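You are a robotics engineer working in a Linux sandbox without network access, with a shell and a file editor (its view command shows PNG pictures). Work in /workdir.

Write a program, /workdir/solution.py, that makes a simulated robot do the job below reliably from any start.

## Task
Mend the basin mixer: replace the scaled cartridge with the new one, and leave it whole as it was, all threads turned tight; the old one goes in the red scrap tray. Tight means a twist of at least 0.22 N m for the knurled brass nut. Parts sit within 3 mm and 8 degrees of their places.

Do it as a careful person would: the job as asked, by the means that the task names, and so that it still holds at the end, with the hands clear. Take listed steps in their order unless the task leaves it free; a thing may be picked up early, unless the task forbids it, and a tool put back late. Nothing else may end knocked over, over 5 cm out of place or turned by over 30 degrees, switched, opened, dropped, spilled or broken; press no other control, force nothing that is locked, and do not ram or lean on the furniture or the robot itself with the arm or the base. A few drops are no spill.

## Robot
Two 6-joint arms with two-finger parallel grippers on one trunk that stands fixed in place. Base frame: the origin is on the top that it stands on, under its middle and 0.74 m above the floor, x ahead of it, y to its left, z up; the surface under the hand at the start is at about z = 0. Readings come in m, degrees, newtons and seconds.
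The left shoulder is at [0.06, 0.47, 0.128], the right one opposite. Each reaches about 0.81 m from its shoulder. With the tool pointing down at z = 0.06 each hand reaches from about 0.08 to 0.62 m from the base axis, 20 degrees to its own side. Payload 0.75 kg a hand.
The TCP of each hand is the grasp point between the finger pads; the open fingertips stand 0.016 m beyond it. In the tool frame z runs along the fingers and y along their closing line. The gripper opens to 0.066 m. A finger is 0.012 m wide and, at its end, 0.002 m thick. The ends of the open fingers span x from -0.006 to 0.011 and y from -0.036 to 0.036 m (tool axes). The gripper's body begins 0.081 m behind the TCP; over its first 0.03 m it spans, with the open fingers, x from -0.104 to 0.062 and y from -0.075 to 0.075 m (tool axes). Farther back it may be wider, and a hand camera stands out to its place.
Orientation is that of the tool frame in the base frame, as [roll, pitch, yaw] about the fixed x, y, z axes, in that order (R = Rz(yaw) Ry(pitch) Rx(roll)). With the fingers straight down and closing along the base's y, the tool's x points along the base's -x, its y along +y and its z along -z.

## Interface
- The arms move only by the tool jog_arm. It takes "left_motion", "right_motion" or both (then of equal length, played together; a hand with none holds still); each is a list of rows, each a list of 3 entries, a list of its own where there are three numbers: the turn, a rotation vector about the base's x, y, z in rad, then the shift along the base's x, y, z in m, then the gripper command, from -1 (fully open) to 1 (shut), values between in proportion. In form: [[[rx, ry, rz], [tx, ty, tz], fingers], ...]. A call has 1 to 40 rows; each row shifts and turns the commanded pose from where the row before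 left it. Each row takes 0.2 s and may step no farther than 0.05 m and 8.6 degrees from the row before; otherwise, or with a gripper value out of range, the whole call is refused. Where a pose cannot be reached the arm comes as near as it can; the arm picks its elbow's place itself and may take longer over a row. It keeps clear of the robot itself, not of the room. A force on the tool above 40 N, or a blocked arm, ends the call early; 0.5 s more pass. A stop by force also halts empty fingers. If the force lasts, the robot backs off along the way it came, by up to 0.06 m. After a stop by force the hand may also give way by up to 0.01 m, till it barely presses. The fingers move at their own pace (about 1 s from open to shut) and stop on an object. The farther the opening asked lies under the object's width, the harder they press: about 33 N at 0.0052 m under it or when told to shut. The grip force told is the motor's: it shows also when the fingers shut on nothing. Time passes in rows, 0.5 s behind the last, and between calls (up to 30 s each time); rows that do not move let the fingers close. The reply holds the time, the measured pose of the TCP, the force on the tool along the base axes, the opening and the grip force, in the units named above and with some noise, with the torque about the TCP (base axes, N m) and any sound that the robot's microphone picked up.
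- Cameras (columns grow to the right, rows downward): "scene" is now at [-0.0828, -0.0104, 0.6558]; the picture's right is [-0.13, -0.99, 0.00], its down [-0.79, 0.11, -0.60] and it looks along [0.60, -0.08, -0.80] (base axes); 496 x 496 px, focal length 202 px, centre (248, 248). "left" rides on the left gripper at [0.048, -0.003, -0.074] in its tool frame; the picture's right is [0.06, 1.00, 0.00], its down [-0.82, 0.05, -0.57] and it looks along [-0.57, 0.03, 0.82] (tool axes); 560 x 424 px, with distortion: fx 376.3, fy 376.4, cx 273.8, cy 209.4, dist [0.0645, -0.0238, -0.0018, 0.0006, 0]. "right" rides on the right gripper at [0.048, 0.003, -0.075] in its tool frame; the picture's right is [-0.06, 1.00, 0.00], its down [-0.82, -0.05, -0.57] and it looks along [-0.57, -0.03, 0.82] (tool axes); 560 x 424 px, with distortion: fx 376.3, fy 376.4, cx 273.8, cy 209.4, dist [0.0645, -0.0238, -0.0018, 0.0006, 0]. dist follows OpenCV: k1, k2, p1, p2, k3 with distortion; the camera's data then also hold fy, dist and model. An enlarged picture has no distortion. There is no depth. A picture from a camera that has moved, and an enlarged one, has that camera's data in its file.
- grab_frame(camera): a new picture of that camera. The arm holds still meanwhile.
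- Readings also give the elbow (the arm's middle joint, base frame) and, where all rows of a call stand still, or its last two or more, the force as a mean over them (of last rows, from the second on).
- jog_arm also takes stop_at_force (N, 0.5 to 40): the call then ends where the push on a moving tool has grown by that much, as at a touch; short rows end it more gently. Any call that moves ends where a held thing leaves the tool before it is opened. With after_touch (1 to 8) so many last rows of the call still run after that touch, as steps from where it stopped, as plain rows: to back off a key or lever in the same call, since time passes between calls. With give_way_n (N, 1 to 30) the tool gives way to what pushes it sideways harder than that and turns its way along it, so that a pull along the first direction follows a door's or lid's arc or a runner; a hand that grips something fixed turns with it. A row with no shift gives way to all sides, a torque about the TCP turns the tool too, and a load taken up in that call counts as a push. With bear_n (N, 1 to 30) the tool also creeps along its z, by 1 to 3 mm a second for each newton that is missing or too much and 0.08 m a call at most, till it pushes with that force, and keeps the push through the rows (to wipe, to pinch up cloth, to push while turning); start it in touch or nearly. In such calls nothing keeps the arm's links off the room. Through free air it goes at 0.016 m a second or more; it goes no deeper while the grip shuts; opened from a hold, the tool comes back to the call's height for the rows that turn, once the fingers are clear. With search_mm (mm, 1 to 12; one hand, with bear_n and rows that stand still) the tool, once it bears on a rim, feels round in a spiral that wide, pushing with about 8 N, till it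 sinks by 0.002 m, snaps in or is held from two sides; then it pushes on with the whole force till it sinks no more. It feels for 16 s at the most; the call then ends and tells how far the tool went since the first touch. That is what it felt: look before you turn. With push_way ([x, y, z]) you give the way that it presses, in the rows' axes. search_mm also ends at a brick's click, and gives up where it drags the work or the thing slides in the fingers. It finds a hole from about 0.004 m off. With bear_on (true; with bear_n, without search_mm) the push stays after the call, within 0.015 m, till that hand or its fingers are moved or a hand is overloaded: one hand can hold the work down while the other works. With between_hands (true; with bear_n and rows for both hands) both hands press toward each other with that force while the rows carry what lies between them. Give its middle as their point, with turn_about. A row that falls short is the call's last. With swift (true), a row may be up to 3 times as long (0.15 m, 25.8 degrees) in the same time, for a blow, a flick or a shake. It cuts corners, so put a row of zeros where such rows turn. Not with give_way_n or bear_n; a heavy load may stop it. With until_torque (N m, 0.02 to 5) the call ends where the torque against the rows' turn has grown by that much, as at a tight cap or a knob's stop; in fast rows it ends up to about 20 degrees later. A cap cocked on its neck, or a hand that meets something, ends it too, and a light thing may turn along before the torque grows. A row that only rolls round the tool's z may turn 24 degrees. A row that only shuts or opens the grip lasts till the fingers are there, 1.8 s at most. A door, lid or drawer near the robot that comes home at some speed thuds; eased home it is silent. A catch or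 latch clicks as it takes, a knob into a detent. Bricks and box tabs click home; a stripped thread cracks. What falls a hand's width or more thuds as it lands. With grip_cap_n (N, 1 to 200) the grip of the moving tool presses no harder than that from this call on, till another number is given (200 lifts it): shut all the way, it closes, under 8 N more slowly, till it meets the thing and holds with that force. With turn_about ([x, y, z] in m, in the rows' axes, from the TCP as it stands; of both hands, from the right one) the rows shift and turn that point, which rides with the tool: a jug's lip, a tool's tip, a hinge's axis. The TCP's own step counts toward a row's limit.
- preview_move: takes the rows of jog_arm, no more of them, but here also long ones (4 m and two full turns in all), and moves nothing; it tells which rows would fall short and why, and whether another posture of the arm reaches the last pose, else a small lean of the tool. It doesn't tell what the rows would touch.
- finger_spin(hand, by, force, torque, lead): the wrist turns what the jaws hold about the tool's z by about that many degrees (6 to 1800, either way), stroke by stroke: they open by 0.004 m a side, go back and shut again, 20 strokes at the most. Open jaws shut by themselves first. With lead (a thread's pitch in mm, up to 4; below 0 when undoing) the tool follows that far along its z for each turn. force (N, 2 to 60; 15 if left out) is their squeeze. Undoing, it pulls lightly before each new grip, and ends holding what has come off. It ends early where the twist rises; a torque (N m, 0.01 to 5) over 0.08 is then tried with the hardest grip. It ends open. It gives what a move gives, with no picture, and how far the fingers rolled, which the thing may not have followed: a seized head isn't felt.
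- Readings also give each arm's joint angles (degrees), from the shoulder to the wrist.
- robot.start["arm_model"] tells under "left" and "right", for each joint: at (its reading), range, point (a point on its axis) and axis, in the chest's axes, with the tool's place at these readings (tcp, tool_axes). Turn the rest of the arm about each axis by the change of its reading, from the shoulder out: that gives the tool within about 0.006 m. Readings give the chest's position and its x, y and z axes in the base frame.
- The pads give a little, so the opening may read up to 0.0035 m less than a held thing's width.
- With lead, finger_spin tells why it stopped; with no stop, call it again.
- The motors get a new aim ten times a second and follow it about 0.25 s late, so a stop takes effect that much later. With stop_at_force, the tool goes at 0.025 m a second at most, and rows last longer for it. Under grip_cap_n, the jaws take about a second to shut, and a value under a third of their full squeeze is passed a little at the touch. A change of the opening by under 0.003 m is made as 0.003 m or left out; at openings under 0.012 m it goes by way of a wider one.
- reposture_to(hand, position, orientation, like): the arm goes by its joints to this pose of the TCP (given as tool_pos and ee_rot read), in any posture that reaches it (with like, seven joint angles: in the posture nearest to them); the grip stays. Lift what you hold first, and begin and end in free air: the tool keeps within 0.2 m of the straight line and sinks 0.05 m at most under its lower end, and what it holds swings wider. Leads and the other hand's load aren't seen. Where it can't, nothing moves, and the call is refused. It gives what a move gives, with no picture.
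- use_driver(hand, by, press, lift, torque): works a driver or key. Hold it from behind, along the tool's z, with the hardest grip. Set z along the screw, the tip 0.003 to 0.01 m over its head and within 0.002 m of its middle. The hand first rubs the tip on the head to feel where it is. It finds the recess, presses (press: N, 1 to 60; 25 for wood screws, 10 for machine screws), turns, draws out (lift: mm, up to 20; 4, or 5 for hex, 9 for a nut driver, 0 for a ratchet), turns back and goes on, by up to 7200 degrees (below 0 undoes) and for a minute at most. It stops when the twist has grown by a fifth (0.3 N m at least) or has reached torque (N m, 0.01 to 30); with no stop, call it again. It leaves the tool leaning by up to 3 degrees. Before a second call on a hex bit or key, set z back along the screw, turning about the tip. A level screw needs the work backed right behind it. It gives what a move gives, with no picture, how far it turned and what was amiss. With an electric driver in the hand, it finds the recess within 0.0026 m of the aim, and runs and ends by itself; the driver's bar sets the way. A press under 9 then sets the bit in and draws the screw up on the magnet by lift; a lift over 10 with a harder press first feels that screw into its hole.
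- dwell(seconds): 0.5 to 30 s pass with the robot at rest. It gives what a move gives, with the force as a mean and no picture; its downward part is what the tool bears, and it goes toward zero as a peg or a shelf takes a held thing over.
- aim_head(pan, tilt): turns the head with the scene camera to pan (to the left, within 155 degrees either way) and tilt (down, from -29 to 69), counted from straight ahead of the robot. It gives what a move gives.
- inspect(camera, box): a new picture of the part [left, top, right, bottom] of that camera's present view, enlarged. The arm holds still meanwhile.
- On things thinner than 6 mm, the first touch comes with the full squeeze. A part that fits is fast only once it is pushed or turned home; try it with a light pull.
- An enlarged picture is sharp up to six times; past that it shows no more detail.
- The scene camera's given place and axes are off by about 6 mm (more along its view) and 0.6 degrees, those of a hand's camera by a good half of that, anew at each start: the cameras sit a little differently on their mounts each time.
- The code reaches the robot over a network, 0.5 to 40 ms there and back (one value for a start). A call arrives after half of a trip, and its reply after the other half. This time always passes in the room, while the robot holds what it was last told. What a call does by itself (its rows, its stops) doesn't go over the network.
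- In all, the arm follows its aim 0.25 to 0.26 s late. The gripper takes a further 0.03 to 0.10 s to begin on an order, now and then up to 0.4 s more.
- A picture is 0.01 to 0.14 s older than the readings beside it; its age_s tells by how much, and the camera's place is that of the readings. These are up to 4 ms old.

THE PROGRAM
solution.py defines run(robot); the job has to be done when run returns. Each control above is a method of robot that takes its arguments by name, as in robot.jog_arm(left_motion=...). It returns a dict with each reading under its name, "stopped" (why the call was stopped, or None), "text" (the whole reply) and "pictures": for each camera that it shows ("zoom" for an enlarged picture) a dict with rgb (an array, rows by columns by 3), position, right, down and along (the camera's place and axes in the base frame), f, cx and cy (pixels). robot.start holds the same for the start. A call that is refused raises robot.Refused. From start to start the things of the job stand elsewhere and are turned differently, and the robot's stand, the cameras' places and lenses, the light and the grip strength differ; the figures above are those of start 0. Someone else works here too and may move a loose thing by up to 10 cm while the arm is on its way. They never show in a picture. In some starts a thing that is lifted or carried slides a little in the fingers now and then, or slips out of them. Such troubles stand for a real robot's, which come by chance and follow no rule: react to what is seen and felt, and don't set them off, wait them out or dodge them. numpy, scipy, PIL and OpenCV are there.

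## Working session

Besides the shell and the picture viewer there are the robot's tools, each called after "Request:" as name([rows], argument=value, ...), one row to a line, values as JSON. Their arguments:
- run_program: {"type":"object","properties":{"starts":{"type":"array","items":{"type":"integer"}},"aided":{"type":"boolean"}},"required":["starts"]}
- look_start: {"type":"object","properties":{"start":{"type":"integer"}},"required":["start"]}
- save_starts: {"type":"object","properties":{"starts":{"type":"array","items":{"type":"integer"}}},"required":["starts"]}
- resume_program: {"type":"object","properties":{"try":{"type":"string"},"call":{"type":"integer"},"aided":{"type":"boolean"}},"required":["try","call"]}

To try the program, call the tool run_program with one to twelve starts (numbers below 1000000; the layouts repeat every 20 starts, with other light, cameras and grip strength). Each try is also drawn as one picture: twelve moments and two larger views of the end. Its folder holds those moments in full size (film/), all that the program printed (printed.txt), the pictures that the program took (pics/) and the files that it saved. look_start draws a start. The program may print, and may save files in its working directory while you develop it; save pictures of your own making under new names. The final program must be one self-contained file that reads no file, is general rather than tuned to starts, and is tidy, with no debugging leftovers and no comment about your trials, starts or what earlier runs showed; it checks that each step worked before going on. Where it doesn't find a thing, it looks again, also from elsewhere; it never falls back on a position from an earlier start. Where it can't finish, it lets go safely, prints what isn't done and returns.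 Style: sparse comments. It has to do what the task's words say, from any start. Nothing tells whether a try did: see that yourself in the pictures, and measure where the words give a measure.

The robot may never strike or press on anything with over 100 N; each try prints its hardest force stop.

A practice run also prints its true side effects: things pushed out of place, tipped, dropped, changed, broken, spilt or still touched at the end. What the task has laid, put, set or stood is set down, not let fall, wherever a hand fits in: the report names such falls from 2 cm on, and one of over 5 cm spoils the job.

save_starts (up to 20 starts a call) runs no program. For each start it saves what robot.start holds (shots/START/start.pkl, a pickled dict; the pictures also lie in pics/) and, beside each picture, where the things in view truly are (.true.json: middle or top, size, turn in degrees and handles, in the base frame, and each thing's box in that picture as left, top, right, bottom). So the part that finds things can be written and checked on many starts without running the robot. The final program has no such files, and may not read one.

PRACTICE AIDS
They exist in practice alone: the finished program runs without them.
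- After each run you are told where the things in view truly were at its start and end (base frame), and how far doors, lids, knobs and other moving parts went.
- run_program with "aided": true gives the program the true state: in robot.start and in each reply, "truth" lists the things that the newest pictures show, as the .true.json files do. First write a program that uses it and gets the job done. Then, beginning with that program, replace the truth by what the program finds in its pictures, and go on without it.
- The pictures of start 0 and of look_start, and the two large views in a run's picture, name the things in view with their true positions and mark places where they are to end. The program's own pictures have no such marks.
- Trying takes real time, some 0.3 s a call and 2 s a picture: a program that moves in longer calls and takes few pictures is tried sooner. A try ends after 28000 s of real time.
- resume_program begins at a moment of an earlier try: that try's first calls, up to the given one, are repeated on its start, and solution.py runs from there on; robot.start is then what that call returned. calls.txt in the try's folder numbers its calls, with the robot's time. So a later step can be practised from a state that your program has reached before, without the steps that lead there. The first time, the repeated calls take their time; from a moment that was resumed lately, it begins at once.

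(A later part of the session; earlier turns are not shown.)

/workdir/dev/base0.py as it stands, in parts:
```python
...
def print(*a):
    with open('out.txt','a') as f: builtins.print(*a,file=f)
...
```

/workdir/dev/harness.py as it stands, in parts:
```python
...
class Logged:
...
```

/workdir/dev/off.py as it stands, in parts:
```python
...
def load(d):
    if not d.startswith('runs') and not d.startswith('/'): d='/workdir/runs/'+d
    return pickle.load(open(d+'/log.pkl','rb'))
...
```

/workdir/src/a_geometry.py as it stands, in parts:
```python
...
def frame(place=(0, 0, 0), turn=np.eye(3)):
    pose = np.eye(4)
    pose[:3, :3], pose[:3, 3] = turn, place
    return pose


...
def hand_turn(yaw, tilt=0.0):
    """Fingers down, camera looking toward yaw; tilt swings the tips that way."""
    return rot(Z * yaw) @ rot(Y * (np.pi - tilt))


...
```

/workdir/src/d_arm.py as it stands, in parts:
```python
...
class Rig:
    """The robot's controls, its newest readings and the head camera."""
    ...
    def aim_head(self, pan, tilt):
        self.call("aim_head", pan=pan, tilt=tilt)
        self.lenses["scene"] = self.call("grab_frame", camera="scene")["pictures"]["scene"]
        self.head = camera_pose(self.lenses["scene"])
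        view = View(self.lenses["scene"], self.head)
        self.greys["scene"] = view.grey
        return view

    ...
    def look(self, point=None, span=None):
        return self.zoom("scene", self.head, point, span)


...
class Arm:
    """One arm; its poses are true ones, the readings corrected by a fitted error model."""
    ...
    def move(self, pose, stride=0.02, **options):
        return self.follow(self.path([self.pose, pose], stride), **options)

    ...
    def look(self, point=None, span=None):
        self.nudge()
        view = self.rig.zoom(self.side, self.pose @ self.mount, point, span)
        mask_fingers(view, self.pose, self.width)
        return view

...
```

```bash
cd /workdir && cat src/b_view.py
```

```text
# ---------------------------------------------------------------- pictures

BLOCK = np.array([50, 60, 18]) * MM
BLOCK_ROUNDING = 2.5 * MM
DOTS = np.array([[4.5, 0, 27.2], [-4.5, 0, 27.2]]) * MM
DOT_RADIUS = 3 * MM
LEVER_SEAT = 153 * MM
TIP = np.array([3, 0, 16]) * MM


class View:
    """An undistorted picture, in colours relative to the table's grey."""

    def __init__(self, picture, pose, grey=None):
        self.pose, self.f = pose, picture["f"]
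        self.centre = np.array([picture["cx"], picture["cy"]]) - 0.5
        rgb = cv2.GaussianBlur(picture["rgb"].astype(np.float32), (0, 0), 0.8)
        self.size = np.array(rgb.shape[1::-1])
        self.grey = self.table_grey(rgb) if grey is None else grey
        self.rgb = rgb / self.grey
        self.light = self.rgb.mean(2)
        self.clear = np.ones(self.light.shape, bool)

    def table_grey(self, rgb):
        grid = np.stack(np.meshgrid(*(np.arange(0, n, 4) for n in self.size)), -1).reshape(-1, 2)
        ground = self.on_level(grid, 0)
        colours = rgb[grid[:, 1], grid[:, 0]]
        near = box_gap(ground, (0, -0.4, -1), (0.42, 0.4, 1)) < 0
        plain = (colours.min(1) > 0.6 * colours.max(1)) & (colours.mean(1) > 35)
        colours = colours[near & plain] if (near & plain).sum() > 100 else colours
        light = colours.mean(1)
        return np.median(colours[light > 0.6 * np.percentile(light, 75)], 0)

    def project(self, points, pose=None):
        local = apply(inv(self.pose if pose is None else pose), points)
        return self.centre + self.f * local[..., :2] / np.maximum(local[..., 2:], 1e-3)

    def on_level(self, pixels, height):
        ray = (np.asarray(pixels, float) - self.centre) / self.f @ self.pose[:3, :2].T + self.pose[:3, 2]
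        return self.pose[:3, 3] + ray * (height - self.pose[2, 3]) / np.minimum(ray[..., 2:], -1e-3)

    def scale_at(self, point):
        return self.f / apply(inv(self.pose), point)[2]

    def shows(self, pixels, margin=3):
        return ((pixels > margin) & (pixels < self.size - 1 - margin)).all(-1)

    def trace(self, points, tangents):
        """Pixels and normals of a contour."""
        pixels = self.project(points)
        way = unit(self.project(points + tangents * 0.1 * MM) - pixels)
        return pixels, way[:, ::-1] * (1, -1)


def hue(rgb, name):
    r, g, b = np.moveaxis(rgb / (rgb.sum(-1, keepdims=True) + 0.05), -1, 0)
    lit = rgb.sum(-1) > 0.6
    if name == "red":
        return lit & (r - g > 0.1) & (g - b < 0.45 * (r - g))
    if name == "blue":
        return lit & (b - r > 0.11)
    if name == "warm":
        return lit & (r - b > 0.09) & (g - b > 0.4 * (r - g))
    return (abs(r - b) < 0.065) & (abs(r - g) < 0.05) & (rgb.sum(-1) > 1.25)


def blobs(mask, least):
    """Pixel lists of the connected regions, the largest first."""
    count, labels, stats, _ = cv2.connectedComponentsWithStats(mask.astype(np.uint8))
    order = sorted(range(1, count), key=lambda i: -stats[i, 4])
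    return [np.argwhere(labels == i)[:, ::-1] for i in order if stats[i, 4] >= least]


def hull_mask(pixels, size):
    mask = np.zeros(size[::-1], np.uint8)
    cv2.fillConvexPoly(mask, cv2.convexHull(np.clip(np.round(pixels), -9999, 9999).astype(np.int32)), 1)
    return mask > 0


def sample(image, pixels):
    pixels = pixels.astype(np.float32)
    return cv2.remap(image, pixels[..., 0], pixels[..., 1], cv2.INTER_LINEAR)


def step_edges(view, pixels, normals, reach, sides):
    """Where the inside colour gives way to the outside one along each normal."""
    steps = np.arange(-reach - 5, reach + 6.0)
    lines = pixels[:, None] + normals[:, None] * steps[:, None]
    inner, outer, level = sides(sample(view.rgb, lines))
    inner &= view.shows(lines, 0)
    offsets = np.full(len(pixels), np.nan)
    for i, row in enumerate(level):
        places = [k for k in range(5, len(steps) - 5) if inner[i, k - 5:k - 2].all() and outer[i, k + 3:k + 6].all()]
        if places:
            nearest = min(places, key=lambda k: abs(steps[k]))
            k = max((k for k in places if abs(k - nearest) < 6), key=lambda k: row[k - 1] - row[k + 1])
            high, low = row[k - 4:k - 2].mean(), row[k + 3:k + 5].mean()
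            offsets[i] = steps[k] - 2.5 + np.clip((row[k - 2:k + 3] - low) / (high - low + 1e-6), -0.1, 1.1).sum()
    return pixels + normals * offsets[:, None], np.isfinite(offsets)


def wood_sides(rgb):
    return hue(rgb, "warm"), hue(rgb, "grey"), rgb[..., 0] - rgb[..., 2]


def finger_sides(rgb):
    light = rgb.mean(-1)
    return light < 0.52, light > 0.62, -light


def find_dots(view, near, reach):
    """Pixels of the lever's red and blue dot, or None."""
    scale, middle = view.scale_at(near), view.project(near)
    area = np.pi * (DOT_RADIUS * scale) ** 2 * abs(unit(near - view.pose[:3, 3])[2])
    spots = [[b for b in blobs(hue(view.rgb, name), area / 3) if norm(b.mean(0) - middle) < reach * scale]
             for name in ("red", "blue")]

    def misfit(pair):
        span = norm(pair[0].mean(0) - pair[1].mean(0)) + 1e-6
        size = np.sqrt(len(pair[0]) * len(pair[1])) / area
        spread = [np.sqrt(b.var(0).sum() * 2 * np.pi / len(b)) for b in pair]
        return (abs(np.log(len(pair[0]) / len(pair[1]))) + abs(np.log(size)) / 2 + 2 * np.log(spread).sum()
                + 2 * abs(np.log(span / (norm(DOTS[0] - DOTS[1]) * scale * np.sqrt(size)))))

    pair = min(product(*spots), key=misfit, default=None)
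    if pair is None or misfit(pair) > 1.6:
        return None
    found = []
    for blob, level in zip(pair, (view.rgb @ (1, -1, 0), view.rgb @ (-1, 0, 1))):
        core = hull_mask(blob, view.size)
        patch = ndimage.binary_dilation(core, iterations=2)
        low = np.median(level[ndimage.binary_dilation(patch) & ~patch])
        weight = np.clip(2 * (level - low) / (np.median(level[core]) - low) - 0.5, 0, 1) * patch
        found.append(ndimage.center_of_mass(weight)[::-1])
    return np.array(found)


def tap_gap(points, top=0.18):
    """Distance from the mixer's column and spout, in the mixer's frame."""
    column = np.maximum(norm(points[..., :2], axis=-1) - 0.028, points[..., 2] - top)
    return np.minimum(column, segment_gap(points, (0, 0, 0.082), (0, 0.105, 0.092)) - 0.018)


def block_outline(eye):
    """Points and tangents of the wooden block's outline where the tap does not hide it."""
    points, tangents = [], []
    centre = Z * BLOCK[2]
    for (i, j, k), si, sj in product(((0, 1, 2), (0, 2, 1), (1, 2, 0)), (-1, 1), (-1, 1)):
        if (si * (eye - centre)[i] > BLOCK[i]) != (sj * (eye - centre)[j] > BLOCK[j]):
            for share in np.linspace(-0.9, 0.9, int(BLOCK[k] * 450)):
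                offset = np.zeros(3)
                offset[[i, j, k]] = si, sj, share
                offset *= BLOCK - BLOCK_ROUNDING
                out = unit(np.cross(np.eye(3)[k], centre + offset - eye))
                side = np.sign(out @ offset)
                points.append(centre + offset + out * side * BLOCK_ROUNDING)
                tangents.append(np.eye(3)[k] * side)
    points, tangents = np.array(points), np.array(tangents)
    sight = points[:, None] + unit(eye - points)[:, None] * np.arange(0, 0.3, 0.004)[:, None]
    handle = segment_gap(sight, (0, 0, 0.172), (0, 0.088, 0.172)) - 0.011
    seen = np.minimum(tap_gap(sight), handle).min(1) > 2 * MM
    return points[seen], tangents[seen]


def align_view(view, outline, sides, reaches, spread, marks=None):
    """Correct the view's pose so that a known outline (and marks) fit the picture."""
    first, x = view.pose, np.zeros(6)

    def pose(x):
        return first @ frame(x[:3] * spread[0], rot(x[3:] * spread[1]))

    def fixed(x):
        return x if marks is None else np.r_[x, np.repeat(view.project(marks[0], pose(x)) - marks[1], 6) * 3]

    if marks is not None:
        x = solve(fixed, x, 1e3)
        view.pose = pose(x)
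    for reach in reaches:
        points, tangents = outline(view.pose[:3, 3])
        pixels, normals = view.trace(points, tangents)
        edges, found = step_edges(view, pixels, normals, reach, sides)
        if found.sum() < 20:
            return False
        points, edges, normals = points[found], edges[found], normals[found]

        def misses(x):
            return ((view.project(points, pose(x)) - edges) * normals).sum(1)

        x = solve(lambda x: np.r_[misses(x) * 3, fixed(x)], x, max(1, reach / 5))
        view.pose = pose(x)
    good = normals[abs(misses(x)) < 0.8]
    return len(good) > 0.7 * len(normals) and np.linalg.eigvalsh(good.T @ good)[0] > 4


def sight_mixer(view):
    """Correct a view given in the mixer's frame by the block and the lever's dots."""
    marks = DOTS + Z * LEVER_SEAT
    dots = find_dots(view, marks.mean(0), 0.06)
    return dots is not None and align_view(view, block_outline, wood_sides, (40, 25, 12, 5, 3),
                                           (20 * MM, 5 * DEG), (marks, dots))


def mask_fingers(view, tool, width):
    corners = np.array([[6, -0.7, 1], [6, 2.5, 1], [-6, -0.7, 1], [-6, 2.5, 1],
                        [19, -0.7, -50], [19, 18, -50], [-16, -0.7, -50], [-16, 18, -50]]) * MM
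    for side in (-1, 1):
        finger = apply(tool, (corners + TIP + Y * width / 2) * (1, side, 1))
        view.clear &= ~hull_mask(view.project(finger), view.size)


def sight_fingers(view, width):
    """Correct a view given in the tool's frame by the outline of the open fingertips."""
    corners = np.array([[8.5, 5.7, -14], [5, 1.4, 0], [5, 0, 0], [-5, 0, 0], [-7.5, 0, -14]]) * MM
    points, tangents = [], []
    for side, (k, count) in product((-1, 1), ((0, 10), (2, 8), (3, 10))):
        a, b = (corners[k:k + 2] + TIP + Y * width / 2) * (1, side, 1)
        points += list(a + (b - a) * np.linspace(0.12, 0.88, count)[:, None])
        tangents += [unit(a - b) * side] * count
    outline = np.array(points), np.array(tangents)
    return align_view(view, lambda eye: outline, finger_sides, (50, 40, 20, 8, 3), (5 * MM, 0.3 * DEG))
```

```bash
cd /workdir && cat src/c_parts.py
```

```text
# ---------------------------------------------------------------- parts

class Part:
    """A turned part; its frame lies in the middle of its underside, z along its axis."""

    def __init__(self, name, profile, pinch, seat):
        self.name = name
        self.profile = np.array(profile) * MM
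        self.radius, self.height = self.profile.max(0)
        self.pinch, self.seat = pinch * MM, seat * MM
        self.section = np.zeros((400, 200), np.uint8)
        cv2.fillPoly(self.section, [np.round(self.profile * 5000).astype(np.int32)], 1)
        self.pose = None

    @property
    def middle(self):
        return apply(self.pose, Z * self.height / 2)

    def girth(self, height):
        return np.flatnonzero(self.section[int(height * 5000)]).max() / 2500

    def holds(self, points):
        rows = np.round(points[..., 2] * 5000).astype(int)
        columns = np.round(norm(points[..., :2], axis=-1) * 5000).astype(int)
        return (rows >= 0) & (self.section[np.clip(rows, 0, 399), np.minimum(columns, 199)] > 0)

    def edges(self, eye):
        """Pairs of points and tangents along sharp rims, painted bands and the outline."""
        pieces = []
        ways = unit(np.roll(self.profile, -1, 0) - self.profile)
        for (r, z), before, after in zip(self.profile, np.roll(ways, 1, 0), ways):
            if r > 0:
                points, tangents = ring(Z * z, r)
                facing = [((flat(points) / r * dz - Z * dr) * (eye - points)).sum(1) for dr, dz in (before, after)]
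                shown = (facing[0] * facing[1] < 0) | (not np.cos(35 * DEG) < before @ after < 0.9999)
                pieces.append((points[shown], tangents[shown]))
        for (r0, z0), (r1, z1) in zip(self.profile, self.profile[1:]):
            cosine = (r0 + (r1 - r0) * (eye[2] - z0) / (z1 - z0 + 1e-9)) / (norm(eye[:2]) + 1e-9)
            if z1 - z0 > 3 * MM and abs(cosine) < 1:
                for side in (-1, 1):
                    out = rot(Z * (heading(eye) + side * np.arccos(cosine))) @ X
                    pieces.append(line(out * r0 + Z * z0, out * r1 + Z * z1))
        return pieces

    def contour(self, eye):
        points, tangents = map(np.concatenate, zip(*self.edges(eye)))
        sight = points[:, None] + unit(eye - points)[:, None] * np.arange(1.5, 60, 1.5)[:, None] * MM
        aside = unit(np.cross(tangents, eye - points))[:, None] * 0.4 * MM
        seen = ~(self.holds(sight + aside).any(1) & self.holds(sight - aside).any(1))
        return points[seen], tangents[seen]


class Lever(Part):
    """The hub with its handle along y."""

    LOW, HIGH = np.array([[-8.5, 0, 14], [8.5, 88, 23]]) * MM

    def holds(self, points):
        return super().holds(points) | (box_gap(points, self.LOW, self.HIGH) < 0)

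    def edges(self, eye):
        pieces = super().edges(eye) + [ring(dot, DOT_RADIUS, 24) for dot in DOTS]
        (left, _, under), (right, end, over) = self.LOW, self.HIGH
        for z in (under, over):
            pieces += [line((x, self.radius, z), (x, end, z)) for x in (left, right)]
            pieces.append(line((left, end, z), (right, end, z)))
        return pieces


def ring(centre, radius, count=None):
    angles = np.linspace(0, 2 * np.pi, count or int(radius * 3000) + 8, endpoint=False)
    out = np.c_[np.cos(angles), np.sin(angles), 0 * angles]
    return centre + out * radius, np.cross(Z, out)


def line(a, b):
    a, b = np.asarray(a), np.asarray(b)
    shares = np.linspace(0.05, 0.95, int(norm(b - a) * 500) + 1)[:, None]
    return a + shares * (b - a), np.tile(unit(b - a), (len(shares), 1))


def make_parts():
    cartridge = [(0, 0), (15.9, 0), (17.5, 2), (17.5, 4), (17.5, 9), (17.5, 36.2), (12.5, 36.2), (12.5, 48.5),
                 (11.3, 50), (4.4, 50), (4.4, 68), (3.3, 70), (0, 70)]
    lever = [(0, 19), (4.9, 19), (4.9, 1.4), (6.4, 0), (18.9, 0), (18.9, 23), (14.9, 27), (0, 27)]
    cover = [(25, 0), (26.6, 0), (26.6, 18.5), (25.3, 24.9), (18.7, 27.7), (13.4, 27.7), (13.4, 22.7), (23.7, 22.7)]
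    nut = [(21, 0), (23.8, 0), (23.8, 15.9), (22.9, 17), (13.1, 17), (13.1, 12), (21, 12)]
    return (Lever("lever", lever, 7, 153), Part("cover", cover, 9, 124), Part("nut", nut, 6, 126),
            Part("old cartridge", cartridge, 40, 102), Part("new cartridge", cartridge, 40, 102))


def edge_field(view):
    """Each pixel's edge direction, as a doubled angle, with a flattened strength."""
    image = np.sqrt(cv2.GaussianBlur(view.rgb, (0, 0), 0.8) + 0.05)
    dx, dy = (cv2.Sobel(image, cv2.CV_32F, *way, scale=1 / 8 / 0.008) for way in ((1, 0), (0, 1)))
    power = (dx * dx + dy * dy).sum(2)
    field = np.dstack([(dx * dx - dy * dy).sum(2), 2 * (dx * dy).sum(2)])
    return field / (power[..., None] + 1) ** 0.85


def edge_match(view, field, poses, points, tangents):
    """How well an edge runs through each contour point, for each pose."""
    local = inv(view.pose) @ poses
    places = points @ local[:, :3, :3].transpose(0, 2, 1) + local[:, None, :3, 3]
    ways = tangents @ local[:, :3, :3].transpose(0, 2, 1)
    plane = places[..., :2] / np.maximum(places[..., 2:], 1e-3)
    u, v = np.moveaxis(unit(ways[..., :2] - plane * ways[..., 2:]), -1, 0)
    found = sample(field, view.centre + view.f * plane)
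    return found[..., 0] * (v * v - u * u) - found[..., 1] * 2 * u * v


def track(view, part, pose, freedoms, pivot=None):
    """Fit the part's contour to the picture; freedoms are rows of (shift, turn) it may be off by.

    Gives the pose and the share of the contour that has an edge under it.
    """
    random = np.random.default_rng(0)
    freedoms = np.array([np.concatenate(row) for row in freedoms])
    pivot = apply(pose, Z * part.height / 2) if pivot is None else pivot
    scale, sharp = view.scale_at(pivot), edge_field(view) * view.clear[..., None]

    def poses_of(samples):
        moves = samples @ freedoms
        poses = np.tile(np.eye(4), (len(samples), 1, 1))
        poses[:, :3, :3] = Rotation.from_rotvec(moves[:, 3:]).as_matrix()
        poses[:, :3, 3] = pivot + moves[:, :3]
        return poses @ shifted(pose, -pivot)

    def outline(at):
        points, tangents = part.contour(apply(inv(at), view.pose[:3, 3]))
        seen = sample(view.clear.astype(np.float32), view.project(apply(at, points))[None])[0] > 0.5
        return (points[seen], tangents[seen]) if seen.sum() > 30 else (points, tangents)

    samples = random.normal(size=(3000, len(freedoms)))
    best = pose
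    for blur in np.geomspace(1.2 * MM, 0.1 * MM, 14):
        field = cv2.GaussianBlur(sharp, (0, 0), max(blur * scale, 0.3))
        contour = outline(best)
        scores = edge_match(view, field, poses_of(samples), *contour).mean(1) - 0.002 * (samples ** 2).sum(1)
        elite = samples[np.argsort(-scores)[:24]]
        best = poses_of(elite[:1])[0]
        parents, a, b = elite[random.integers(0, len(elite), (3, 600))]
        samples = np.r_[elite, parents + 0.6 * (a - b) + random.normal(size=a.shape) * 0.3 * elite.std(0)]
    return best, (edge_match(view, field, best[None], *outline(best)) > 0.3).mean()
```

```bash
cd /workdir && cat src/d_arm.py
```

```text
# ---------------------------------------------------------------- robot

OPEN, SHUT = -1.0, 1.0
FULL_WIDTH = 66 * MM
JOINT_LOW = np.array([-170, -85, 13, -110, 12, -168]) * DEG
JOINT_HIGH = np.array([170, 80, 160, 110, 124, 168]) * DEG
JOINT_STIFFNESS = (300, 300, 300, 40, 40)
DROOP = np.array([0, 0.5, 0.3, 0, 0, 0]) * DEG


class Rig:
    """The robot's controls, its newest readings and the head camera."""

    def __init__(self, robot):
        self.robot, self.state = robot, robot.start
        self.lenses = dict(robot.start["pictures"])
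        self.greys = {}
        self.head = None

    def call(self, control, **arguments):
        reply = getattr(self.robot, control)(**arguments)
        if "clock" in reply and "left_tool_pos" in reply:
            self.state = reply
        return reply

    def aim_head(self, pan, tilt):
        self.call("aim_head", pan=pan, tilt=tilt)
        self.lenses["scene"] = self.call("grab_frame", camera="scene")["pictures"]["scene"]
        self.head = camera_pose(self.lenses["scene"])
        view = View(self.lenses["scene"], self.head)
        self.greys["scene"] = view.grey
        return view

    def zoom(self, camera, pose, point=None, span=None):
        """A picture about span wide around the point, or the camera's whole view."""
        lens = self.lenses[camera]
        size = np.array(lens["rgb"].shape[1::-1])
        middle = half = size / 2
        if point is not None:
            local = apply(inv(pose), point)
            half = size * np.clip(lens["f"] * span / local[2] / size[1], 1 / 6, 1) / 2
            middle = np.clip((lens["cx"], lens["cy"]) + lens["f"] * local[:2] / local[2], half, size - half)
        box = [int(round(v)) for v in (*(middle - half), *(middle + half))]
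        view = View(self.call("inspect", camera=camera, box=box)["pictures"]["zoom"], pose, self.greys.get(camera))
        self.greys[camera] = view.grey
        return view

    def look(self, point=None, span=None):
        return self.zoom("scene", self.head, point, span)


def camera_pose(picture):
    u, _, vt = np.linalg.svd(np.c_[picture["right"], picture["down"], picture["along"]])
    return frame(picture["position"], u @ vt)


class Arm:
    """One arm; its poses are true ones, the readings corrected by a fitted error model."""

    def __init__(self, rig, side):
        self.rig, self.side = rig, side
        model = rig.robot.start["arm_model"][side]
        points = np.array(model["point"] + [model["tcp"]])
        self.shoulder = points[1] + Z * rig.state["chest position"][2]
        self.links = norm(np.diff(points[[1, 3, 5, 7]], axis=0), axis=1)
        self.errors = np.zeros(13)
        self.mount = inv(self.reading) @ camera_pose(rig.lenses[side])
        self.grip = OPEN
        self.order = self.chain(self.joints(self.reading) - DROOP)[0]

    def read(self, name):
        return np.array(self.rig.state[f"{self.side}_{name}"])

    @property
    def reading(self):
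        return frame(self.read("tool_pos"), Rotation.from_euler("xyz", self.read("ee_rot") * DEG).as_matrix())

    @property
    def pose(self):
        return self.corrected(self.reading, self.errors)

    @property
    def width(self):
        return float(self.read("gripper_width"))

    @property
    def push(self):
        return float(self.read("wrist_force")[2])

    def joints(self, pose):
        upper, fore, hand = self.links
        wrist = apply(pose, -Z * hand) - self.shoulder
        bend = np.arccos(np.clip((wrist @ wrist - upper ** 2 - fore ** 2) / (2 * upper * fore), -1, 1))
        lift = np.arctan2(norm(wrist[:2]), wrist[2]) - np.arctan2(fore * np.sin(bend), upper + fore * np.cos(bend))
        rest = (rot(Z * heading(wrist)) @ rot(Y * (lift + bend))).T @ pose[:3, :3]
        return np.array([heading(wrist), lift, bend, heading(rest[:, 2]), lean_of(rest),
                         np.arctan2(rest[2, 1], -rest[2, 0])])

    def chain(self, joints):
        """The tool's pose, and each joint's place and axis."""
        turn, place, places, axes = np.eye(3), self.shoulder, [], []
        lengths = (0, self.links[0], 0, self.links[1], 0, self.links[2])
        for axis, angle, length in zip((Z, Y, Y, Z, Y, Z), joints, lengths):
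            places.append(place)
            axes.append(turn @ axis)
            turn = turn @ rot(axis * angle)
            place = place + turn[:, 2] * length
        return frame(place, turn), np.array(places), np.array(axes)

    def joint_errors(self, joints, errors):
        """Each joint's offset, and its sag under the weight beyond it."""
        tool, places, axes = self.chain(joints)
        loads = ((2, 7.0, places[2]), (4, 9.0, places[4]), (6, 4.0, tool[:3, 3]))
        torques = [sum(weight * np.cross(Z, at - places[j]) @ axes[j] for last, weight, at in loads if j < last)
                   for j in range(1, 5)]
        return errors[:6] + np.r_[0, errors[6:10] * torques, 0]

    def corrected(self, reading, errors):
        joints = self.joints(reading)
        return shifted(self.chain(joints + self.joint_errors(joints, errors))[0], errors[10:])

    def motor_joints(self, pose):
        joints = self.joints(shifted(pose, -self.errors[10:]))
        return joints - self.joint_errors(joints - self.errors[:6], self.errors)

    def reaches(self, pose, margin=0.0):
        joints = self.joints(shifted(pose, -self.errors[10:]))
        motors = wrap(joints - self.errors[:6])
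        return joints[2] > JOINT_LOW[2] and ((motors > JOINT_LOW + margin) & (motors < JOINT_HIGH - margin)).all()

    def leaned(self, pose):
        """The pose, leaned away from the shoulder as far as it takes to reach its place."""
        axis = unit(np.cross(pose[:3, 3] - self.shoulder, Z))
        for lean in np.arange(0, 70) * DEG:
            option = turned(pose, axis * lean, pose[:3, 3])
            joints = self.joints(shifted(option, -self.errors[10:]))
            if joints[2] > JOINT_LOW[2] and joints[4] - self.errors[4] < JOINT_HIGH[4]:
                break
        return option

    def send(self, steps, **options):
        rows = [[[float(v) for v in turn], [float(v) for v in shift], self.grip] for turn, shift in steps]
        for first in range(0, len(rows), 40):
            reply = self.rig.call("jog_arm", **{f"{self.side}_motion": rows[first:first + 40]}, **options)
            if reply["stopped"]:
                self.order = self.reading
                return False
        for turn, shift in steps:
            self.order = frame(self.order[:3, 3] + shift, rot(turn) @ self.order[:3, :3])
        return True

    def nudge(self, shift=np.zeros(3), turn=np.zeros(3), rows=1, **options):
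        return self.send([(turn / rows, shift / rows)] * rows, **options)

    def set_grip(self, grip):
        self.grip = float(np.clip(grip, OPEN, SHUT))
        return self.nudge(rows=2)

    def path(self, waypoints, stride=0.02):
        """Poses along straight legs, eased at both ends, the wrist turning within its range."""
        poses = [waypoints[0]]
        for a, b in zip(waypoints, waypoints[1:]):
            start, end = self.joints(self.leaned(a)), self.joints(self.leaned(b))
            start[5], end[5] = wrap(np.array([start[5], end[5]]) - self.errors[5]) + self.errors[5]
            shift = b[:3, 3] - a[:3, 3]
            swing = abs(end - start)[[0, 3, 5]].sum() + norm(b[:3, 2] - a[:3, 2]) * 1.2
            count = int(np.ceil(np.pi / 2 * max(norm(shift) / stride, swing / (7.5 * DEG), 0.1)))
            for share in (1 - np.cos(np.linspace(0, np.pi, count + 1)[1:])) / 2:
                tool = self.chain(start + share * (end - start))[0]
                aim = unit(a[:3, 2] + share * (b[:3, 2] - a[:3, 2]))
                axis = np.cross(tool[:3, 2], aim)
                turn = rot(unit(axis) * np.arctan2(norm(axis), tool[:3, 2] @ aim)) @ tool[:3, :3]
                poses.append(self.leaned(frame(a[:3, 3] + share * shift, turn)))
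        return poses[1:]

    def follow(self, poses, **options):
        aims = [self.order] + [self.chain(self.motor_joints(pose) - DROOP)[0] for pose in poses]
        steps = []
        for a, b in zip(aims, aims[1:]):
            turn, shift = rotvec(b @ inv(a)), b[:3, 3] - a[:3, 3]
            count = int(max(norm(turn) / (8.3 * DEG), norm(shift) / 0.045)) + 1
            steps += [(turn / count, shift / count)] * count
        return self.send(steps, **options)

    def move(self, pose, stride=0.02, **options):
        return self.follow(self.path([self.pose, pose], stride), **options)

    def steer(self, local, miss, drop=0.0, load=0.0):
        """Step down while the wrist, which sticks least, swings a point of the hand sideways.

        The joints are also set against the pitch that a newly borne load would give the hand.
        """
        pose, hand = self.pose, self.links[2]
        lever = pose[:3, :3] @ (local + Z * hand)
        turn = np.cross(lever, miss - Z * (lever @ miss) / lever[2]) / (lever @ lever)
        shift = np.cross(turn, pose[:3, 2] * hand) - Z * drop
        tool, places, axes = self.chain(self.joints(pose))
        for place, axis, stiffness in zip(places, axes, JOINT_STIFFNESS):
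            give = axis * (np.cross(Z * load, apply(tool, local) - place) @ axis) / stiffness
            turn, shift = turn + give, shift + flat(np.cross(give, tool[:3, 3] - place))
        return self.nudge(shift, turn, 1 + int(abs(drop) / (4 * MM)))

    def roll(self, angle, advance=0.0, stride=16 * DEG, **options):
        return self.nudge(-Z * advance, self.order[:3, 2] * angle, int(abs(angle) / stride) + 1, **options)

    def look(self, point=None, span=None):
        self.nudge()
        view = self.rig.zoom(self.side, self.pose @ self.mount, point, span)
        mask_fingers(view, self.pose, self.width)
        return view

    def fit_errors(self, sightings, tips, nominal):
        """Fit the error model to true camera poses and to the fingertips' place in the camera."""
        spread = np.r_[np.array([1.5, 1.5, 1.5, 3, 3, 5, 0.15, 0.25, 1, 1]) * DEG, np.array([10, 10, 1]) * MM,
                       np.full(3, 5 * MM), np.full(3, 0.4 * DEG)]

        def residuals(x):
            values = x * spread
            mount = nominal @ frame(values[13:16], rot(values[16:]))
            parts = [x]
            for reading, camera in sightings:
                miss = inv(camera) @ self.corrected(reading, values[:13]) @ mount
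                parts += [(apply(miss, Z * 0.15) - Z * 0.15) / (np.array([0.15, 0.15, 0.4]) * MM),
                          cv2.Rodrigues(miss[:3, :3])[0].ravel() / (0.08 * DEG)]
            if tips:
                parts.append((apply(mount, np.median(tips, 0)) - TIP) / (0.15 * MM))
            return np.concatenate(parts)

        x = solve(residuals, solve(residuals, np.zeros(19), 1e3), 2.0)
        values = x * spread
        self.errors, self.mount = values[:13], nominal @ frame(values[13:16], rot(values[16:]))
        return np.median(abs(residuals(x)[19:]))
```

```bash
cd /workdir && cat dev/e11.py dev/harness.py dev/off.py build.sh sh.sh
```

```text
def tr(rig,name):
    r=rig.call('grab_frame',camera='scene')
    for t in r['truth']:
        if t['name']==name and 'centre' in t: return t
def st(a,tag,local=None,target=None):
    p=a.pose; s=f'{tag} F={a.read("wrist_force")} Tz={a.read("wrist_torque")[2]} w={a.width*1e3:.1f} lean={180-lean_of(p)/DEG:.2f}'
    if local is not None: s+=f' err={((apply(p,local)-target)*1e3).round(1)}'
    dbg(s)
def approach(a,T,local,hover,tol=0.5*MM):
    target=apply(T,local)
    top=max(a.pose[2,3],T[2,3]+hover+.02)
    a.follow(a.path([a.pose,shifted(a.pose,Z*(top-a.pose[2,3])),shifted(T,Z*(top-T[2,3])),shifted(T,Z*(hover+.008))],.025)); st(a,'coarse',local,target)
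    p=a.pose; G=shifted(T,Z*(hover+.002)); a.nudge((G-p)[:3,3],rotvec(G@inv(p)),2); st(a,'corr',local,target)
    for i in range(8):
        e=apply(a.pose,local)-target
        if norm(e[:2])<tol: break
        a.steer(local,-flat(e),np.clip(e[2]-hover,0,.001)); st(a,' trim',local,target)
PARTS=dict(zip(['lever','cover','nut','old','new'],make_parts())); O=np.zeros(3)
def descend(a,local,target,force=None,step=3*MM):
    base=a.push; borne=0
    for i in range(60):
        e=apply(a.pose,local)-target
        if force is None and e[2]<0.7*MM: break
        if a.push-base>(force or 8): break
        d=np.clip(e[2]-.001,.001,step) if force is None else np.clip(e[2],.002,step)
        load=max(0,a.push-base-2)
        a.steer(local,-flat(e)*(0.7 if norm(e[:2])>.4*MM else 0),d,load-borne); borne=load; st(a,'  down',local,target)
    return base,borne
def ease(a,local,target,base,borne):
    for i in range(8):
        if a.push-base<2: break
        a.steer(local,O,-max(.002,(a.push-base)/1400),-borne); borne=0; st(a,'  ease',local,target)
def pick(a,name,P,yaw,lift=.03):
    dbg('--- pick',name); part=PARTS[name]; h=part.pinch; w=part.girth(h)
    T=frame(P+Z*(h+.016),hand_turn(yaw)); local=np.array([.002,0,.016]); T=shifted(T,flat(P-apply(T,local)))
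    a.grip=float(np.clip(1-2*(w+.016)/FULL_WIDTH,-1,1))
    approach(a,T,local,.025 if h<.03 else .035); v=a.look(P+Z*h,.09); p=frame(P)
    if P[2]==0: p,q=track(v,part,p,[(X*.005,O),(Y*.005,O),(Z*.001,O),(O,Z*3*DEG)]); dbg('seen',q,(p[:3,3]-P)*1e3); P=flat(p[:3,3])
    descend(a,local,P+Z*h,step=6*MM); a.set_grip(SHUT); st(a,'shut',local,P+Z*h)
    hold=inv(a.pose)@frame(P)
    a.nudge(Z*lift,rows=int(lift/.005)); st(a,'lifted',local,P+Z*h); v=a.look(apply(a.pose@hold,Z*h*.7),.08)
    if P[2]==0:
        x,y,z=a.pose[:3,:3].T
        p,q=track(v,part,a.pose@hold,[(x*.002,O),(z*.002,O),(O,y*3*DEG),(y*.0004,O),(O,x*.7*DEG)]+[(O,z*3*DEG)]*(name=='lever'),apply(a.pose,local)); h2=inv(a.pose)@p
        dbg('inhand',q,(h2-hold)[:3,3]*1e3,rotvec(h2@inv(hold))/DEG)
        if name in('lever','nut'): hold=h2
    return hold,yaw
def put(a,name,held,P,hover,force,release=True,lift=.05):
    dbg('--- put',name); hold,yaw=held
    T=frame(P)@inv(hold); local=hold[:3,3]
    approach(a,T,local,hover,.5*MM if P[2] else 2*MM); a.look(apply(a.pose@hold,Z*.01),.09)
    ease(a,local,P,*descend(a,local,P,force))
    if release:
        a.set_grip(1-2*(a.width+.016)/FULL_WIDTH); st(a,'open',local,P); a.nudge(Z*lift,rows=5); a.look(P+Z*.02,.1)
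        dbg(tr(a.rig,name))
def present(a,b,held,name):
    hold,yaw=held; part=PARTS[name]; back=a.pose
    for tilt,y in((0,.13),(45,.15),(85,.15)):
        a.move(frame((.25,y,.29),hand_turn(-90*DEG,tilt*DEG)))
        c=apply(a.pose@hold,Z*part.height/2); b.move(frame(c-Y*.07,hand_turn(90*DEG,55*DEG)),.04); b.look(c,.1 if part.height>.05 else .08)
    b.move(frame((.25,-.15,.3),hand_turn(90*DEG,55*DEG)),.04); a.move(frame((.27,.3,.22),back[:3,:3]))
def strokes(a,m,sign,total,z,until=None):
    done=0; local=np.array([0,0,.016]); tz=lambda: a.read('wrist_torque')[2]
    while done<total:
        q=a.joints(a.reading)[5]
        a.set_grip(1-2*.058/FULL_WIDTH); a.roll(-sign*150*DEG-q,stride=23*DEG); st(a,'back',local,m+Z*z)
        for i in range(3):
            if norm((apply(a.pose,local)-m)[:2])>.7*MM: a.steer(local,flat(m-apply(a.pose,local))); st(a,' trim',local,m+Z*z)
        a.set_grip(SHUT); st(a,'shut',local,m+Z*z)
        for k in range(5):
            ok=a.roll(sign*60*DEG,sign*.00025,**({'until_torque':until} if until else {})); st(a,f' roll {a.joints(a.reading)[5]/DEG:.1f}',local,m+Z*z)
            if not ok: return
        done+=300*DEG; dbg(tr(a.rig,'knurled brass nut'))
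@logged
def run(robot):
    rig=Rig(robot); arms=[Arm(rig,s) for s in('left','right')]
    for a in arms:
        a.move(frame(a.shoulder*(1,1,0)+(.22,0,.3),hand_turn(0)),0.04)
    v=rig.aim_head(0,60); Logged.log[-1][3]['pose']=v.pose
    m=np.array([t for t in robot.start['truth'] if t['name']=='chrome cover'][0]['centre'])*(1,1,0); M=frame(m)
    rig.look(np.array([.3,0,0]),1.0)
    a=arms[0]; az=heading(m-a.shoulder); S=[];tips=[]; nom=a.mount
    for yaw,back,z,tilt in [(0,.12,.27,8),(-45,.06,.23,0),(-100,.06,.23,0),(-140,.06,.23,0),(0,.06,.23,0),(45,.06,.22,0),(90,.06,.225,0),(30,.06,.28,-5)]:
        y=az+yaw*DEG; T=frame(m+rot(Z*y)@(-back,0,z),hand_turn(y,tilt*DEG))
        a.move(T,.04); v=a.look(apply(a.pose,Z*.025),.09)
        v.pose=inv(M)@v.pose
        if sight_mixer(v): S.append((a.reading,M@v.pose))
        v.pose=nom
        if sight_fingers(v,a.width): tips.append(apply(inv(v.pose),TIP))
    dbg('cal',len(S),len(tips),a.fit_errors(S,tips,nom),a.errors[:10]/DEG,a.errors[10:]*1e3)
    spots=[np.array(p) for p in[(.33,.36,0),(.27,.33,0),(.2,.30,0),(.27,.42,0)]]
    def up(z=.22): a.move(shifted(a.pose,Z*(z-a.pose[2,3])))
    def over(P): a.move(shifted(a.pose,flat(P-a.pose[:3,3])))
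    def at(name):
        t=tr(rig,name); dbg(t); return np.array(t['centre'])*(1,1,0),t
    b=arms[1]
    H=pick(a,'lever',m+Z*.153,-90*DEG,.04); present(a,b,H,'lever'); put(a,'mixer lever',H,spots[0],.008,5); up()
    H=pick(a,'cover',m+Z*.124,az,.07); present(a,b,H,'cover'); put(a,'chrome cover',H,spots[1],.008,5); up()
    T=frame(m+Z*.148,hand_turn(az)); local=np.array([0,0,.016]); approach(a,T,local,.025); a.look(m+Z*.14,.09); descend(a,local,m+Z*.135,step=6*MM)
    strokes(a,m,-1,1190*DEG,.135)
    a.set_grip(-.8); a.roll(-a.joints(a.reading)[5]); a.nudge(Z*.04,rows=4)
    H=pick(a,'nut',m+Z*.1305,az,.065); present(a,b,H,'nut'); put(a,'knurled brass nut',H,spots[2],.008,5); up()
    H=pick(a,'old',m+Z*.102,az,.06); present(a,b,H,'old'); put(a,'scaled cartridge',H,spots[3],.008,5); up()
    for yaw,tilt,z,bk in((80,50,.14,.07),(80,25,.18,.05)):
        b.move(frame(m+(0,-.15,.25),hand_turn(yaw*DEG,tilt*DEG))); b.move(frame(m+rot(Z*yaw*DEG)@(-bk,0,z),hand_turn(yaw*DEG,tilt*DEG))); b.look(m+Z*.125,.07)
    b.move(frame((.25,-.15,.3),hand_turn(90*DEG,55*DEG)),.04)
    P,t=at('new cartridge'); over(P)
    H=pick(a,'new',P,0); up(.27); present(a,b,H,'new'); put(a,'new cartridge',H,m+Z*.102,.036,30); up(); over(spots[2])
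    H=pick(a,'nut',spots[2],az); up(); put(a,'knurled brass nut',H,m+Z*.13,.024,6,release=False)
    strokes(a,m,1,1800*DEG,.133,until=.2)
    for i in range(8):
        a.roll(1.5*DEG); st(a,f' tight {a.joints(a.reading)[5]/DEG:.1f}')
        if abs(a.read('wrist_torque')[2])>.45: break
    a.roll(a.joints(a.reading)[5]-a.joints(a.order)[5]); a.set_grip(-.8); a.roll(-a.joints(a.reading)[5]); a.nudge(Z*.04,rows=4); a.look(m+Z*.14,.09); dbg(tr(rig,'knurled brass nut')); up(); over(spots[1])
    H=pick(a,'cover',spots[1],az); up(); put(a,'chrome cover',H,m+Z*.124,.024,6); up(); over(spots[0])
    H=pick(a,'lever',spots[0],-90*DEG); up(); put(a,'mixer lever',H,m+Z*.153,.022,20); up()
    a.move(frame(a.shoulder*(1,1,0)+(.22,0,.3),hand_turn(0)),0.04); rig.look(m+Z*.08,.25)


# ================= DEV HARNESS
import pickle, builtins, time, traceback, os
np.set_printoptions(precision=4, suppress=True, linewidth=200)
def dbg(*a):
    with open('out.txt','a') as f: builtins.print(f'[{Logged.n}]',*a,file=f)
class Logged:
    n=0; log=[]; cur=None
    def __init__(s,robot):
        s._r=robot; s.start=robot.start; s.Refused=robot.Refused; Logged.cur=s
        Logged.log.append((0,'start',{},s.pack(robot.start)))
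    def pack(s,r):
        q=dict(r); q['pictures']={c:dict(p,rgb=cv2.imencode('.png',p['rgb'])[1]) for c,p in r.get('pictures',{}).items()}
        return q
    def __getattr__(s,name):
        def f(**kw):
            r=getattr(s._r,name)(**kw); Logged.n+=1
            Logged.log.append((Logged.n,name,kw,s.pack(r)))
            if r.get('stopped') and 'as much as was asked' not in r['stopped']: dbg('STOP',r['stopped'][:140])
            if 'heard' in r: dbg('HEARD',r['heard'])
            return r
        return f
_zoom=Rig.zoom
def zoom(s,camera,pose,*a,**k):
    v=_zoom(s,camera,pose,*a,**k); Logged.log[-1][3]['pose']=pose.copy(); Logged.log[-1][3]['grey']=v.grey; v.n=Logged.n
    return v
Rig.zoom=zoom
def logged(fn):
    def run(robot):
        t=time.process_time(); w=time.time()
        try: fn(Logged(robot))
        except Exception: dbg(traceback.format_exc()); builtins.print('EXC',traceback.format_exc()[-300:])
        dbg('cpu',round(time.process_time()-t,1),'wall',round(time.time()-w))
        pickle.dump(Logged.log,open('log.pkl','wb'))
    return run
# offline helpers: exec src, load logs
import glob,pickle,sys,numpy as np,cv2,time
np.set_printoptions(precision=4,suppress=True,linewidth=200)
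for _f in sorted(glob.glob('/workdir/src/*.py')): exec(compile(open(_f).read(),_f,'exec'))
def load(d):
    if not d.startswith('runs') and not d.startswith('/'): d='/workdir/runs/'+d
    return pickle.load(open(d+'/log.pkl','rb'))
def unpack(p): return dict(p,rgb=cv2.imdecode(p['rgb'],1)) if p['rgb'].ndim<3 else p
class Fake:
    def __init__(s,L):
        s.start=dict(L[0][3]); s.start['pictures']={c:unpack(p) for c,p in s.start['pictures'].items()}
def views(L,cam):
    st=L[0][3]
    for n,name,kw,r in L:
        if 'left_tool_pos' in r: st=r
        if name=='inspect' and kw['camera']==cam:
            v=View(unpack(r['pictures']['zoom']),r['pose'],r['grey']); v.n=n; v.state=st; v.reply=r
            yield v
def truth(r,name):
    for t in r.get('truth',[]):
        if t['name']==name and 'centre' in t: return t
def img(v,k=1):
    im=np.clip(v.rgb*115,0,255).astype(np.uint8)[...,::-1].copy()
    return cv2.resize(im,None,fx=k,fy=k,interpolation=cv2.INTER_CUBIC) if k!=1 else im
def dots(im,px,c=(0,255,0),k=1,r=1):
    for p in np.reshape(px,(-1,2)):
        if np.isfinite(p).all() and abs(p).max()<5000: cv2.circle(im,tuple(np.round(((p+.5)*k-.5)*16).astype(int)),int(r*16),c,-1,cv2.LINE_AA,4)
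    return im
def label(im,s): cv2.putText(im,str(s),(3,14),0,.5,(0,255,255),1,cv2.LINE_AA); return im
def montage(ims,cols,w,out='/tmp/m.png'):
    ims=[cv2.resize(i,(w,int(i.shape[0]*w/i.shape[1])),interpolation=cv2.INTER_AREA) for i in ims]
    h=max(i.shape[0] for i in ims); rows=-(-len(ims)//cols); M=np.zeros((rows*h,cols*w,3),np.uint8)
    for k,i in enumerate(ims): M[k//cols*h:k//cols*h+i.shape[0],k%cols*w:k%cols*w+w]=i
    cv2.imwrite(out,M)
def plot(series,out='/tmp/m.png',W=1800,H=260):
    ims=[]
    for name,x,ys in series:
        im=np.full((H,W,3),255,np.uint8); x=np.array(x,float); ys=[np.array(y,float) for y in ys]
        lo=min(np.nanmin(y) for y in ys); hi=max(np.nanmax(y) for y in ys)
        px=lambda v:((v-x.min())/(np.ptp(x)+1e-9)*(W-60)+50).astype(int); py=lambda v:(H-15-(v-lo)/(hi-lo+1e-9)*(H-30)).astype(int)
        st=10**np.floor(np.log10((hi-lo)/2.5+1e-9)); st*=5 if (hi-lo)/st>14 else 1
        for g in np.arange(np.ceil(lo/st),hi/st)*st: cv2.line(im,(50,int(py(g))),(W,int(py(g))),(200,200,200) if abs(g)>1e-9 else (90,90,90)); cv2.putText(im,f'{g:.3g}',(2,int(py(g))+4),0,.4,(0,0,0))
        for g in np.linspace(x.min(),x.max(),16): cv2.putText(im,f'{g:.0f}',(int(px(g))-8,H-2),0,.4,(0,0,0))
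        for y,c in zip(ys,[(0,0,255),(255,0,0),(0,150,0),(0,0,0),(200,0,200)]): cv2.polylines(im,[np.c_[px(x),py(y)].astype(np.int32)],False,c,1,cv2.LINE_AA)
        cv2.putText(im,name,(60,12),0,.5,(0,0,0)); ims.append(im)
    cv2.imwrite(out,np.vstack(ims))
#!/bin/bash
cd /workdir; cat src/*.py "$@" > solution.py; python3 -m py_compile solution.py && wc -l solution.py
#!/bin/bash
sed -e 's/  */ /g; s/\[ /[/g' -e "s/'size.*'yaw/'yaw/; s/ lean//; s/ err//; s/'name': //; s/'centre': //; s/'foot_top_z': //; s/stopped in row//" runs/$1/out.txt | cut -c1-${2:-130}
```

View /workdir/start0/pics/000_scene.png

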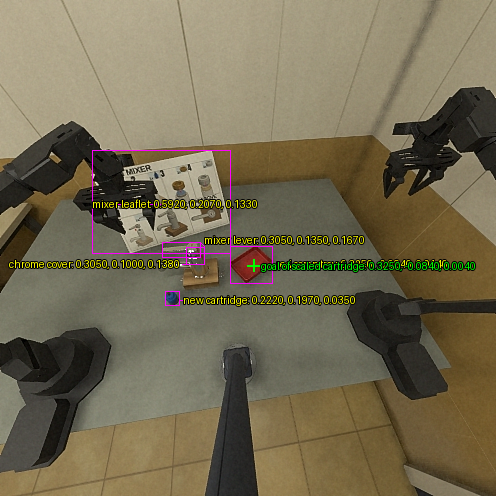

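```bash
cd /workdir && ls runs shots/0 shots/0/pics && python3 - <<'E'
import json,glob
for s in range(20):
    T={}
    for f in glob.glob(f'shots/{s}/pics/*.true.json'):
        d=json.load(open(f))
        for t in (d if isinstance(d,list) else d.get('things',d)):
            if 'centre' in t: T[t['name']]=t
    if s==0:
        for t in T.values(): print(t)
    print(s,'|'.join(f"{n[:8]} {T[n]['centre'][0]:.3f},{T[n]['centre'][1]:.3f},{T[n].get('yaw',0):.0f}" for n in T if any(k in n for k in('cover','new','tray','leaf'))))
E
```

```text
runs:
002_start14
003_start14
004_start0
005_start0
005_start1
005_start9
006_start1
007_start1
008_start1
009_start1
010_start0
010_start5
011_start1
012_start0
012_start14
012_start28
012_start50
012_start71
013_start0
013_start14
013_start28
013_start50
013_start71
014_start4
014_start7
015_start20
015_start40
016_start20

shots/0:
pics
start.pkl

shots/0/pics:
000_left.json
000_left.png
000_left.true.json
000_right.json
000_right.png
000_right.true.json
000_scene.json
000_scene.png
000_scene.true.json
{'name': 'new cartridge', 'centre': [0.222, 0.197, 0.035], 'size': [0.035, 0.035, 0.07], 'yaw': 33.0, 'tilt': 0, 'foot_top_z': [0.0, 0.07]}
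{'name': 'chrome cover', 'centre': [0.305, 0.1, 0.138], 'size': [0.054, 0.054, 0.028], 'yaw': -90.0, 'tilt': 0, 'foot_top_z': [0.124, 0.152], 'box': [67, 30, 167, 127]}
{'name': 'mixer lever', 'centre': [0.305, 0.135, 0.167], 'size': [0.107, 0.038, 0.027], 'yaw': -90.0, 'tilt': 0, 'foot_top_z': [0.153, 0.18], 'box': [56, 53, 254, 133]}
{'name': 'mixer leaflet', 'centre': [0.592, 0.207, 0.133], 'size': [0.42, 0.193, 0.265], 'yaw': -75.0, 'tilt': 0, 'foot_top_z': [0.0, 0.265], 'box': [76, 202, 468, 427]}
{'name': 'red scrap tray', 'centre': [0.325, -0.084, 0.014], 'size': [0.13, 0.1, 0.028], 'yaw': 122.0, 'tilt': 0, 'foot_top_z': [0.0, 0.028], 'box': [-20, -12, 59, 112]}
0 new cart 0.222,0.197,33|chrome c 0.305,0.100,-90|mixer le 0.592,0.207,-75|red scra 0.325,-0.084,122
1 new cart 0.224,-0.046,-108|chrome c 0.255,0.100,-90|mixer le 0.595,0.071,-72|red scra 0.317,-0.141,6
2 new cart 0.141,-0.145,-60|chrome c 0.305,0.050,-90|red scra 0.370,-0.125,111|mixer le 0.605,-0.032,-79
3 new cart 0.166,-0.062,51|chrome c 0.305,0.100,-90|mixer le 0.627,0.040,-108|red scra 0.354,-0.111,-179
4 new cart 0.321,-0.054,108|chrome c 0.205,0.100,-90|mixer le 0.527,0.071,-108|red scra 0.296,-0.192,-87
5 new cart 0.238,-0.097,-151|chrome c 0.305,0.100,-90|red scra 0.429,-0.085,-7|mixer le 0.629,0.199,-89
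6 new cart 0.242,-0.127,173|chrome c 0.255,0.050,-90|mixer le 0.516,-0.078,-109|red scra 0.127,-0.015,94
7 new cart 0.169,-0.193,16|chrome c 0.305,0.100,-90|red scra 0.393,-0.067,84
8 new cart 0.133,0.015,-48|chrome c 0.155,0.150,-90|mixer le 0.472,0.070,-84
9 new cart 0.148,0.006,-120|chrome c 0.255,0.100,-90|red scra 0.292,-0.121,-65|mixer le 0.528,-0.010,-89
10 new cart 0.324,0.224,-108|chrome c 0.255,0.150,-90
11 new cart 0.210,-0.139,-61|chrome c 0.305,0.150,-90|mixer le 0.630,0.250,-76
12 new cart 0.159,-0.109,-164|chrome c 0.255,0.050,-90|red scra 0.347,-0.141,-68|mixer le 0.617,-0.060,-76
13 new cart 0.198,0.016,28|chrome c 0.305,0.100,-90|red scra 0.446,-0.044,67|mixer le 0.654,0.121,-91
14 new cart 0.416,-0.120,13|chrome c 0.305,0.000,-90|red scra 0.277,-0.188,-106|mixer le 0.609,-0.002,-87
15 new cart 0.383,-0.250,-8|chrome c 0.305,0.050,-90|red scra 0.246,-0.107,159|mixer le 0.601,0.080,-106
16 new cart 0.214,-0.142,-88|chrome c 0.255,0.050,-90|red scra 0.341,-0.215,-79|mixer le 0.573,-0.074,-81
17 new cart 0.206,-0.017,164|chrome c 0.305,0.100,-90|mixer le 0.533,0.222,-102|red scra 0.456,-0.106,126
18 new cart 0.468,0.125,82|chrome c 0.305,0.100,-90
19 new cart 0.200,0.040,-119|chrome c 0.305,0.100,-90|red scra 0.321,-0.082,169|mixer le 0.628,0.027,-88
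```

```bash
cd /workdir && cat > dev/e13.py <<'E'
@logged
def run(robot):
    rig=Rig(robot); arms=[Arm(rig,s) for s in('left','right')]
    for a in arms:
        a.move(frame(a.shoulder*(1,1,0)+(.22,0,.3),hand_turn(0)),0.04)
    v=rig.aim_head(0,60); Logged.log[-1][3]['pose']=v.pose
    T={t['name']:t for t in Logged.log[-1][3]['truth'] if 'centre' in t}
    rig.look(np.array([.3,0,0]),1.0)
    for n in('chrome cover','new cartridge','red scrap tray'):
        c=np.array(T[n]['centre']); c[2]=min(c[2],.08); rig.look(c,.25)
    rig.look(np.array([.3,0,0]),1.0)
E
./build.sh dev/harness.py dev/e13.py
```

```text
746 solution.py
```

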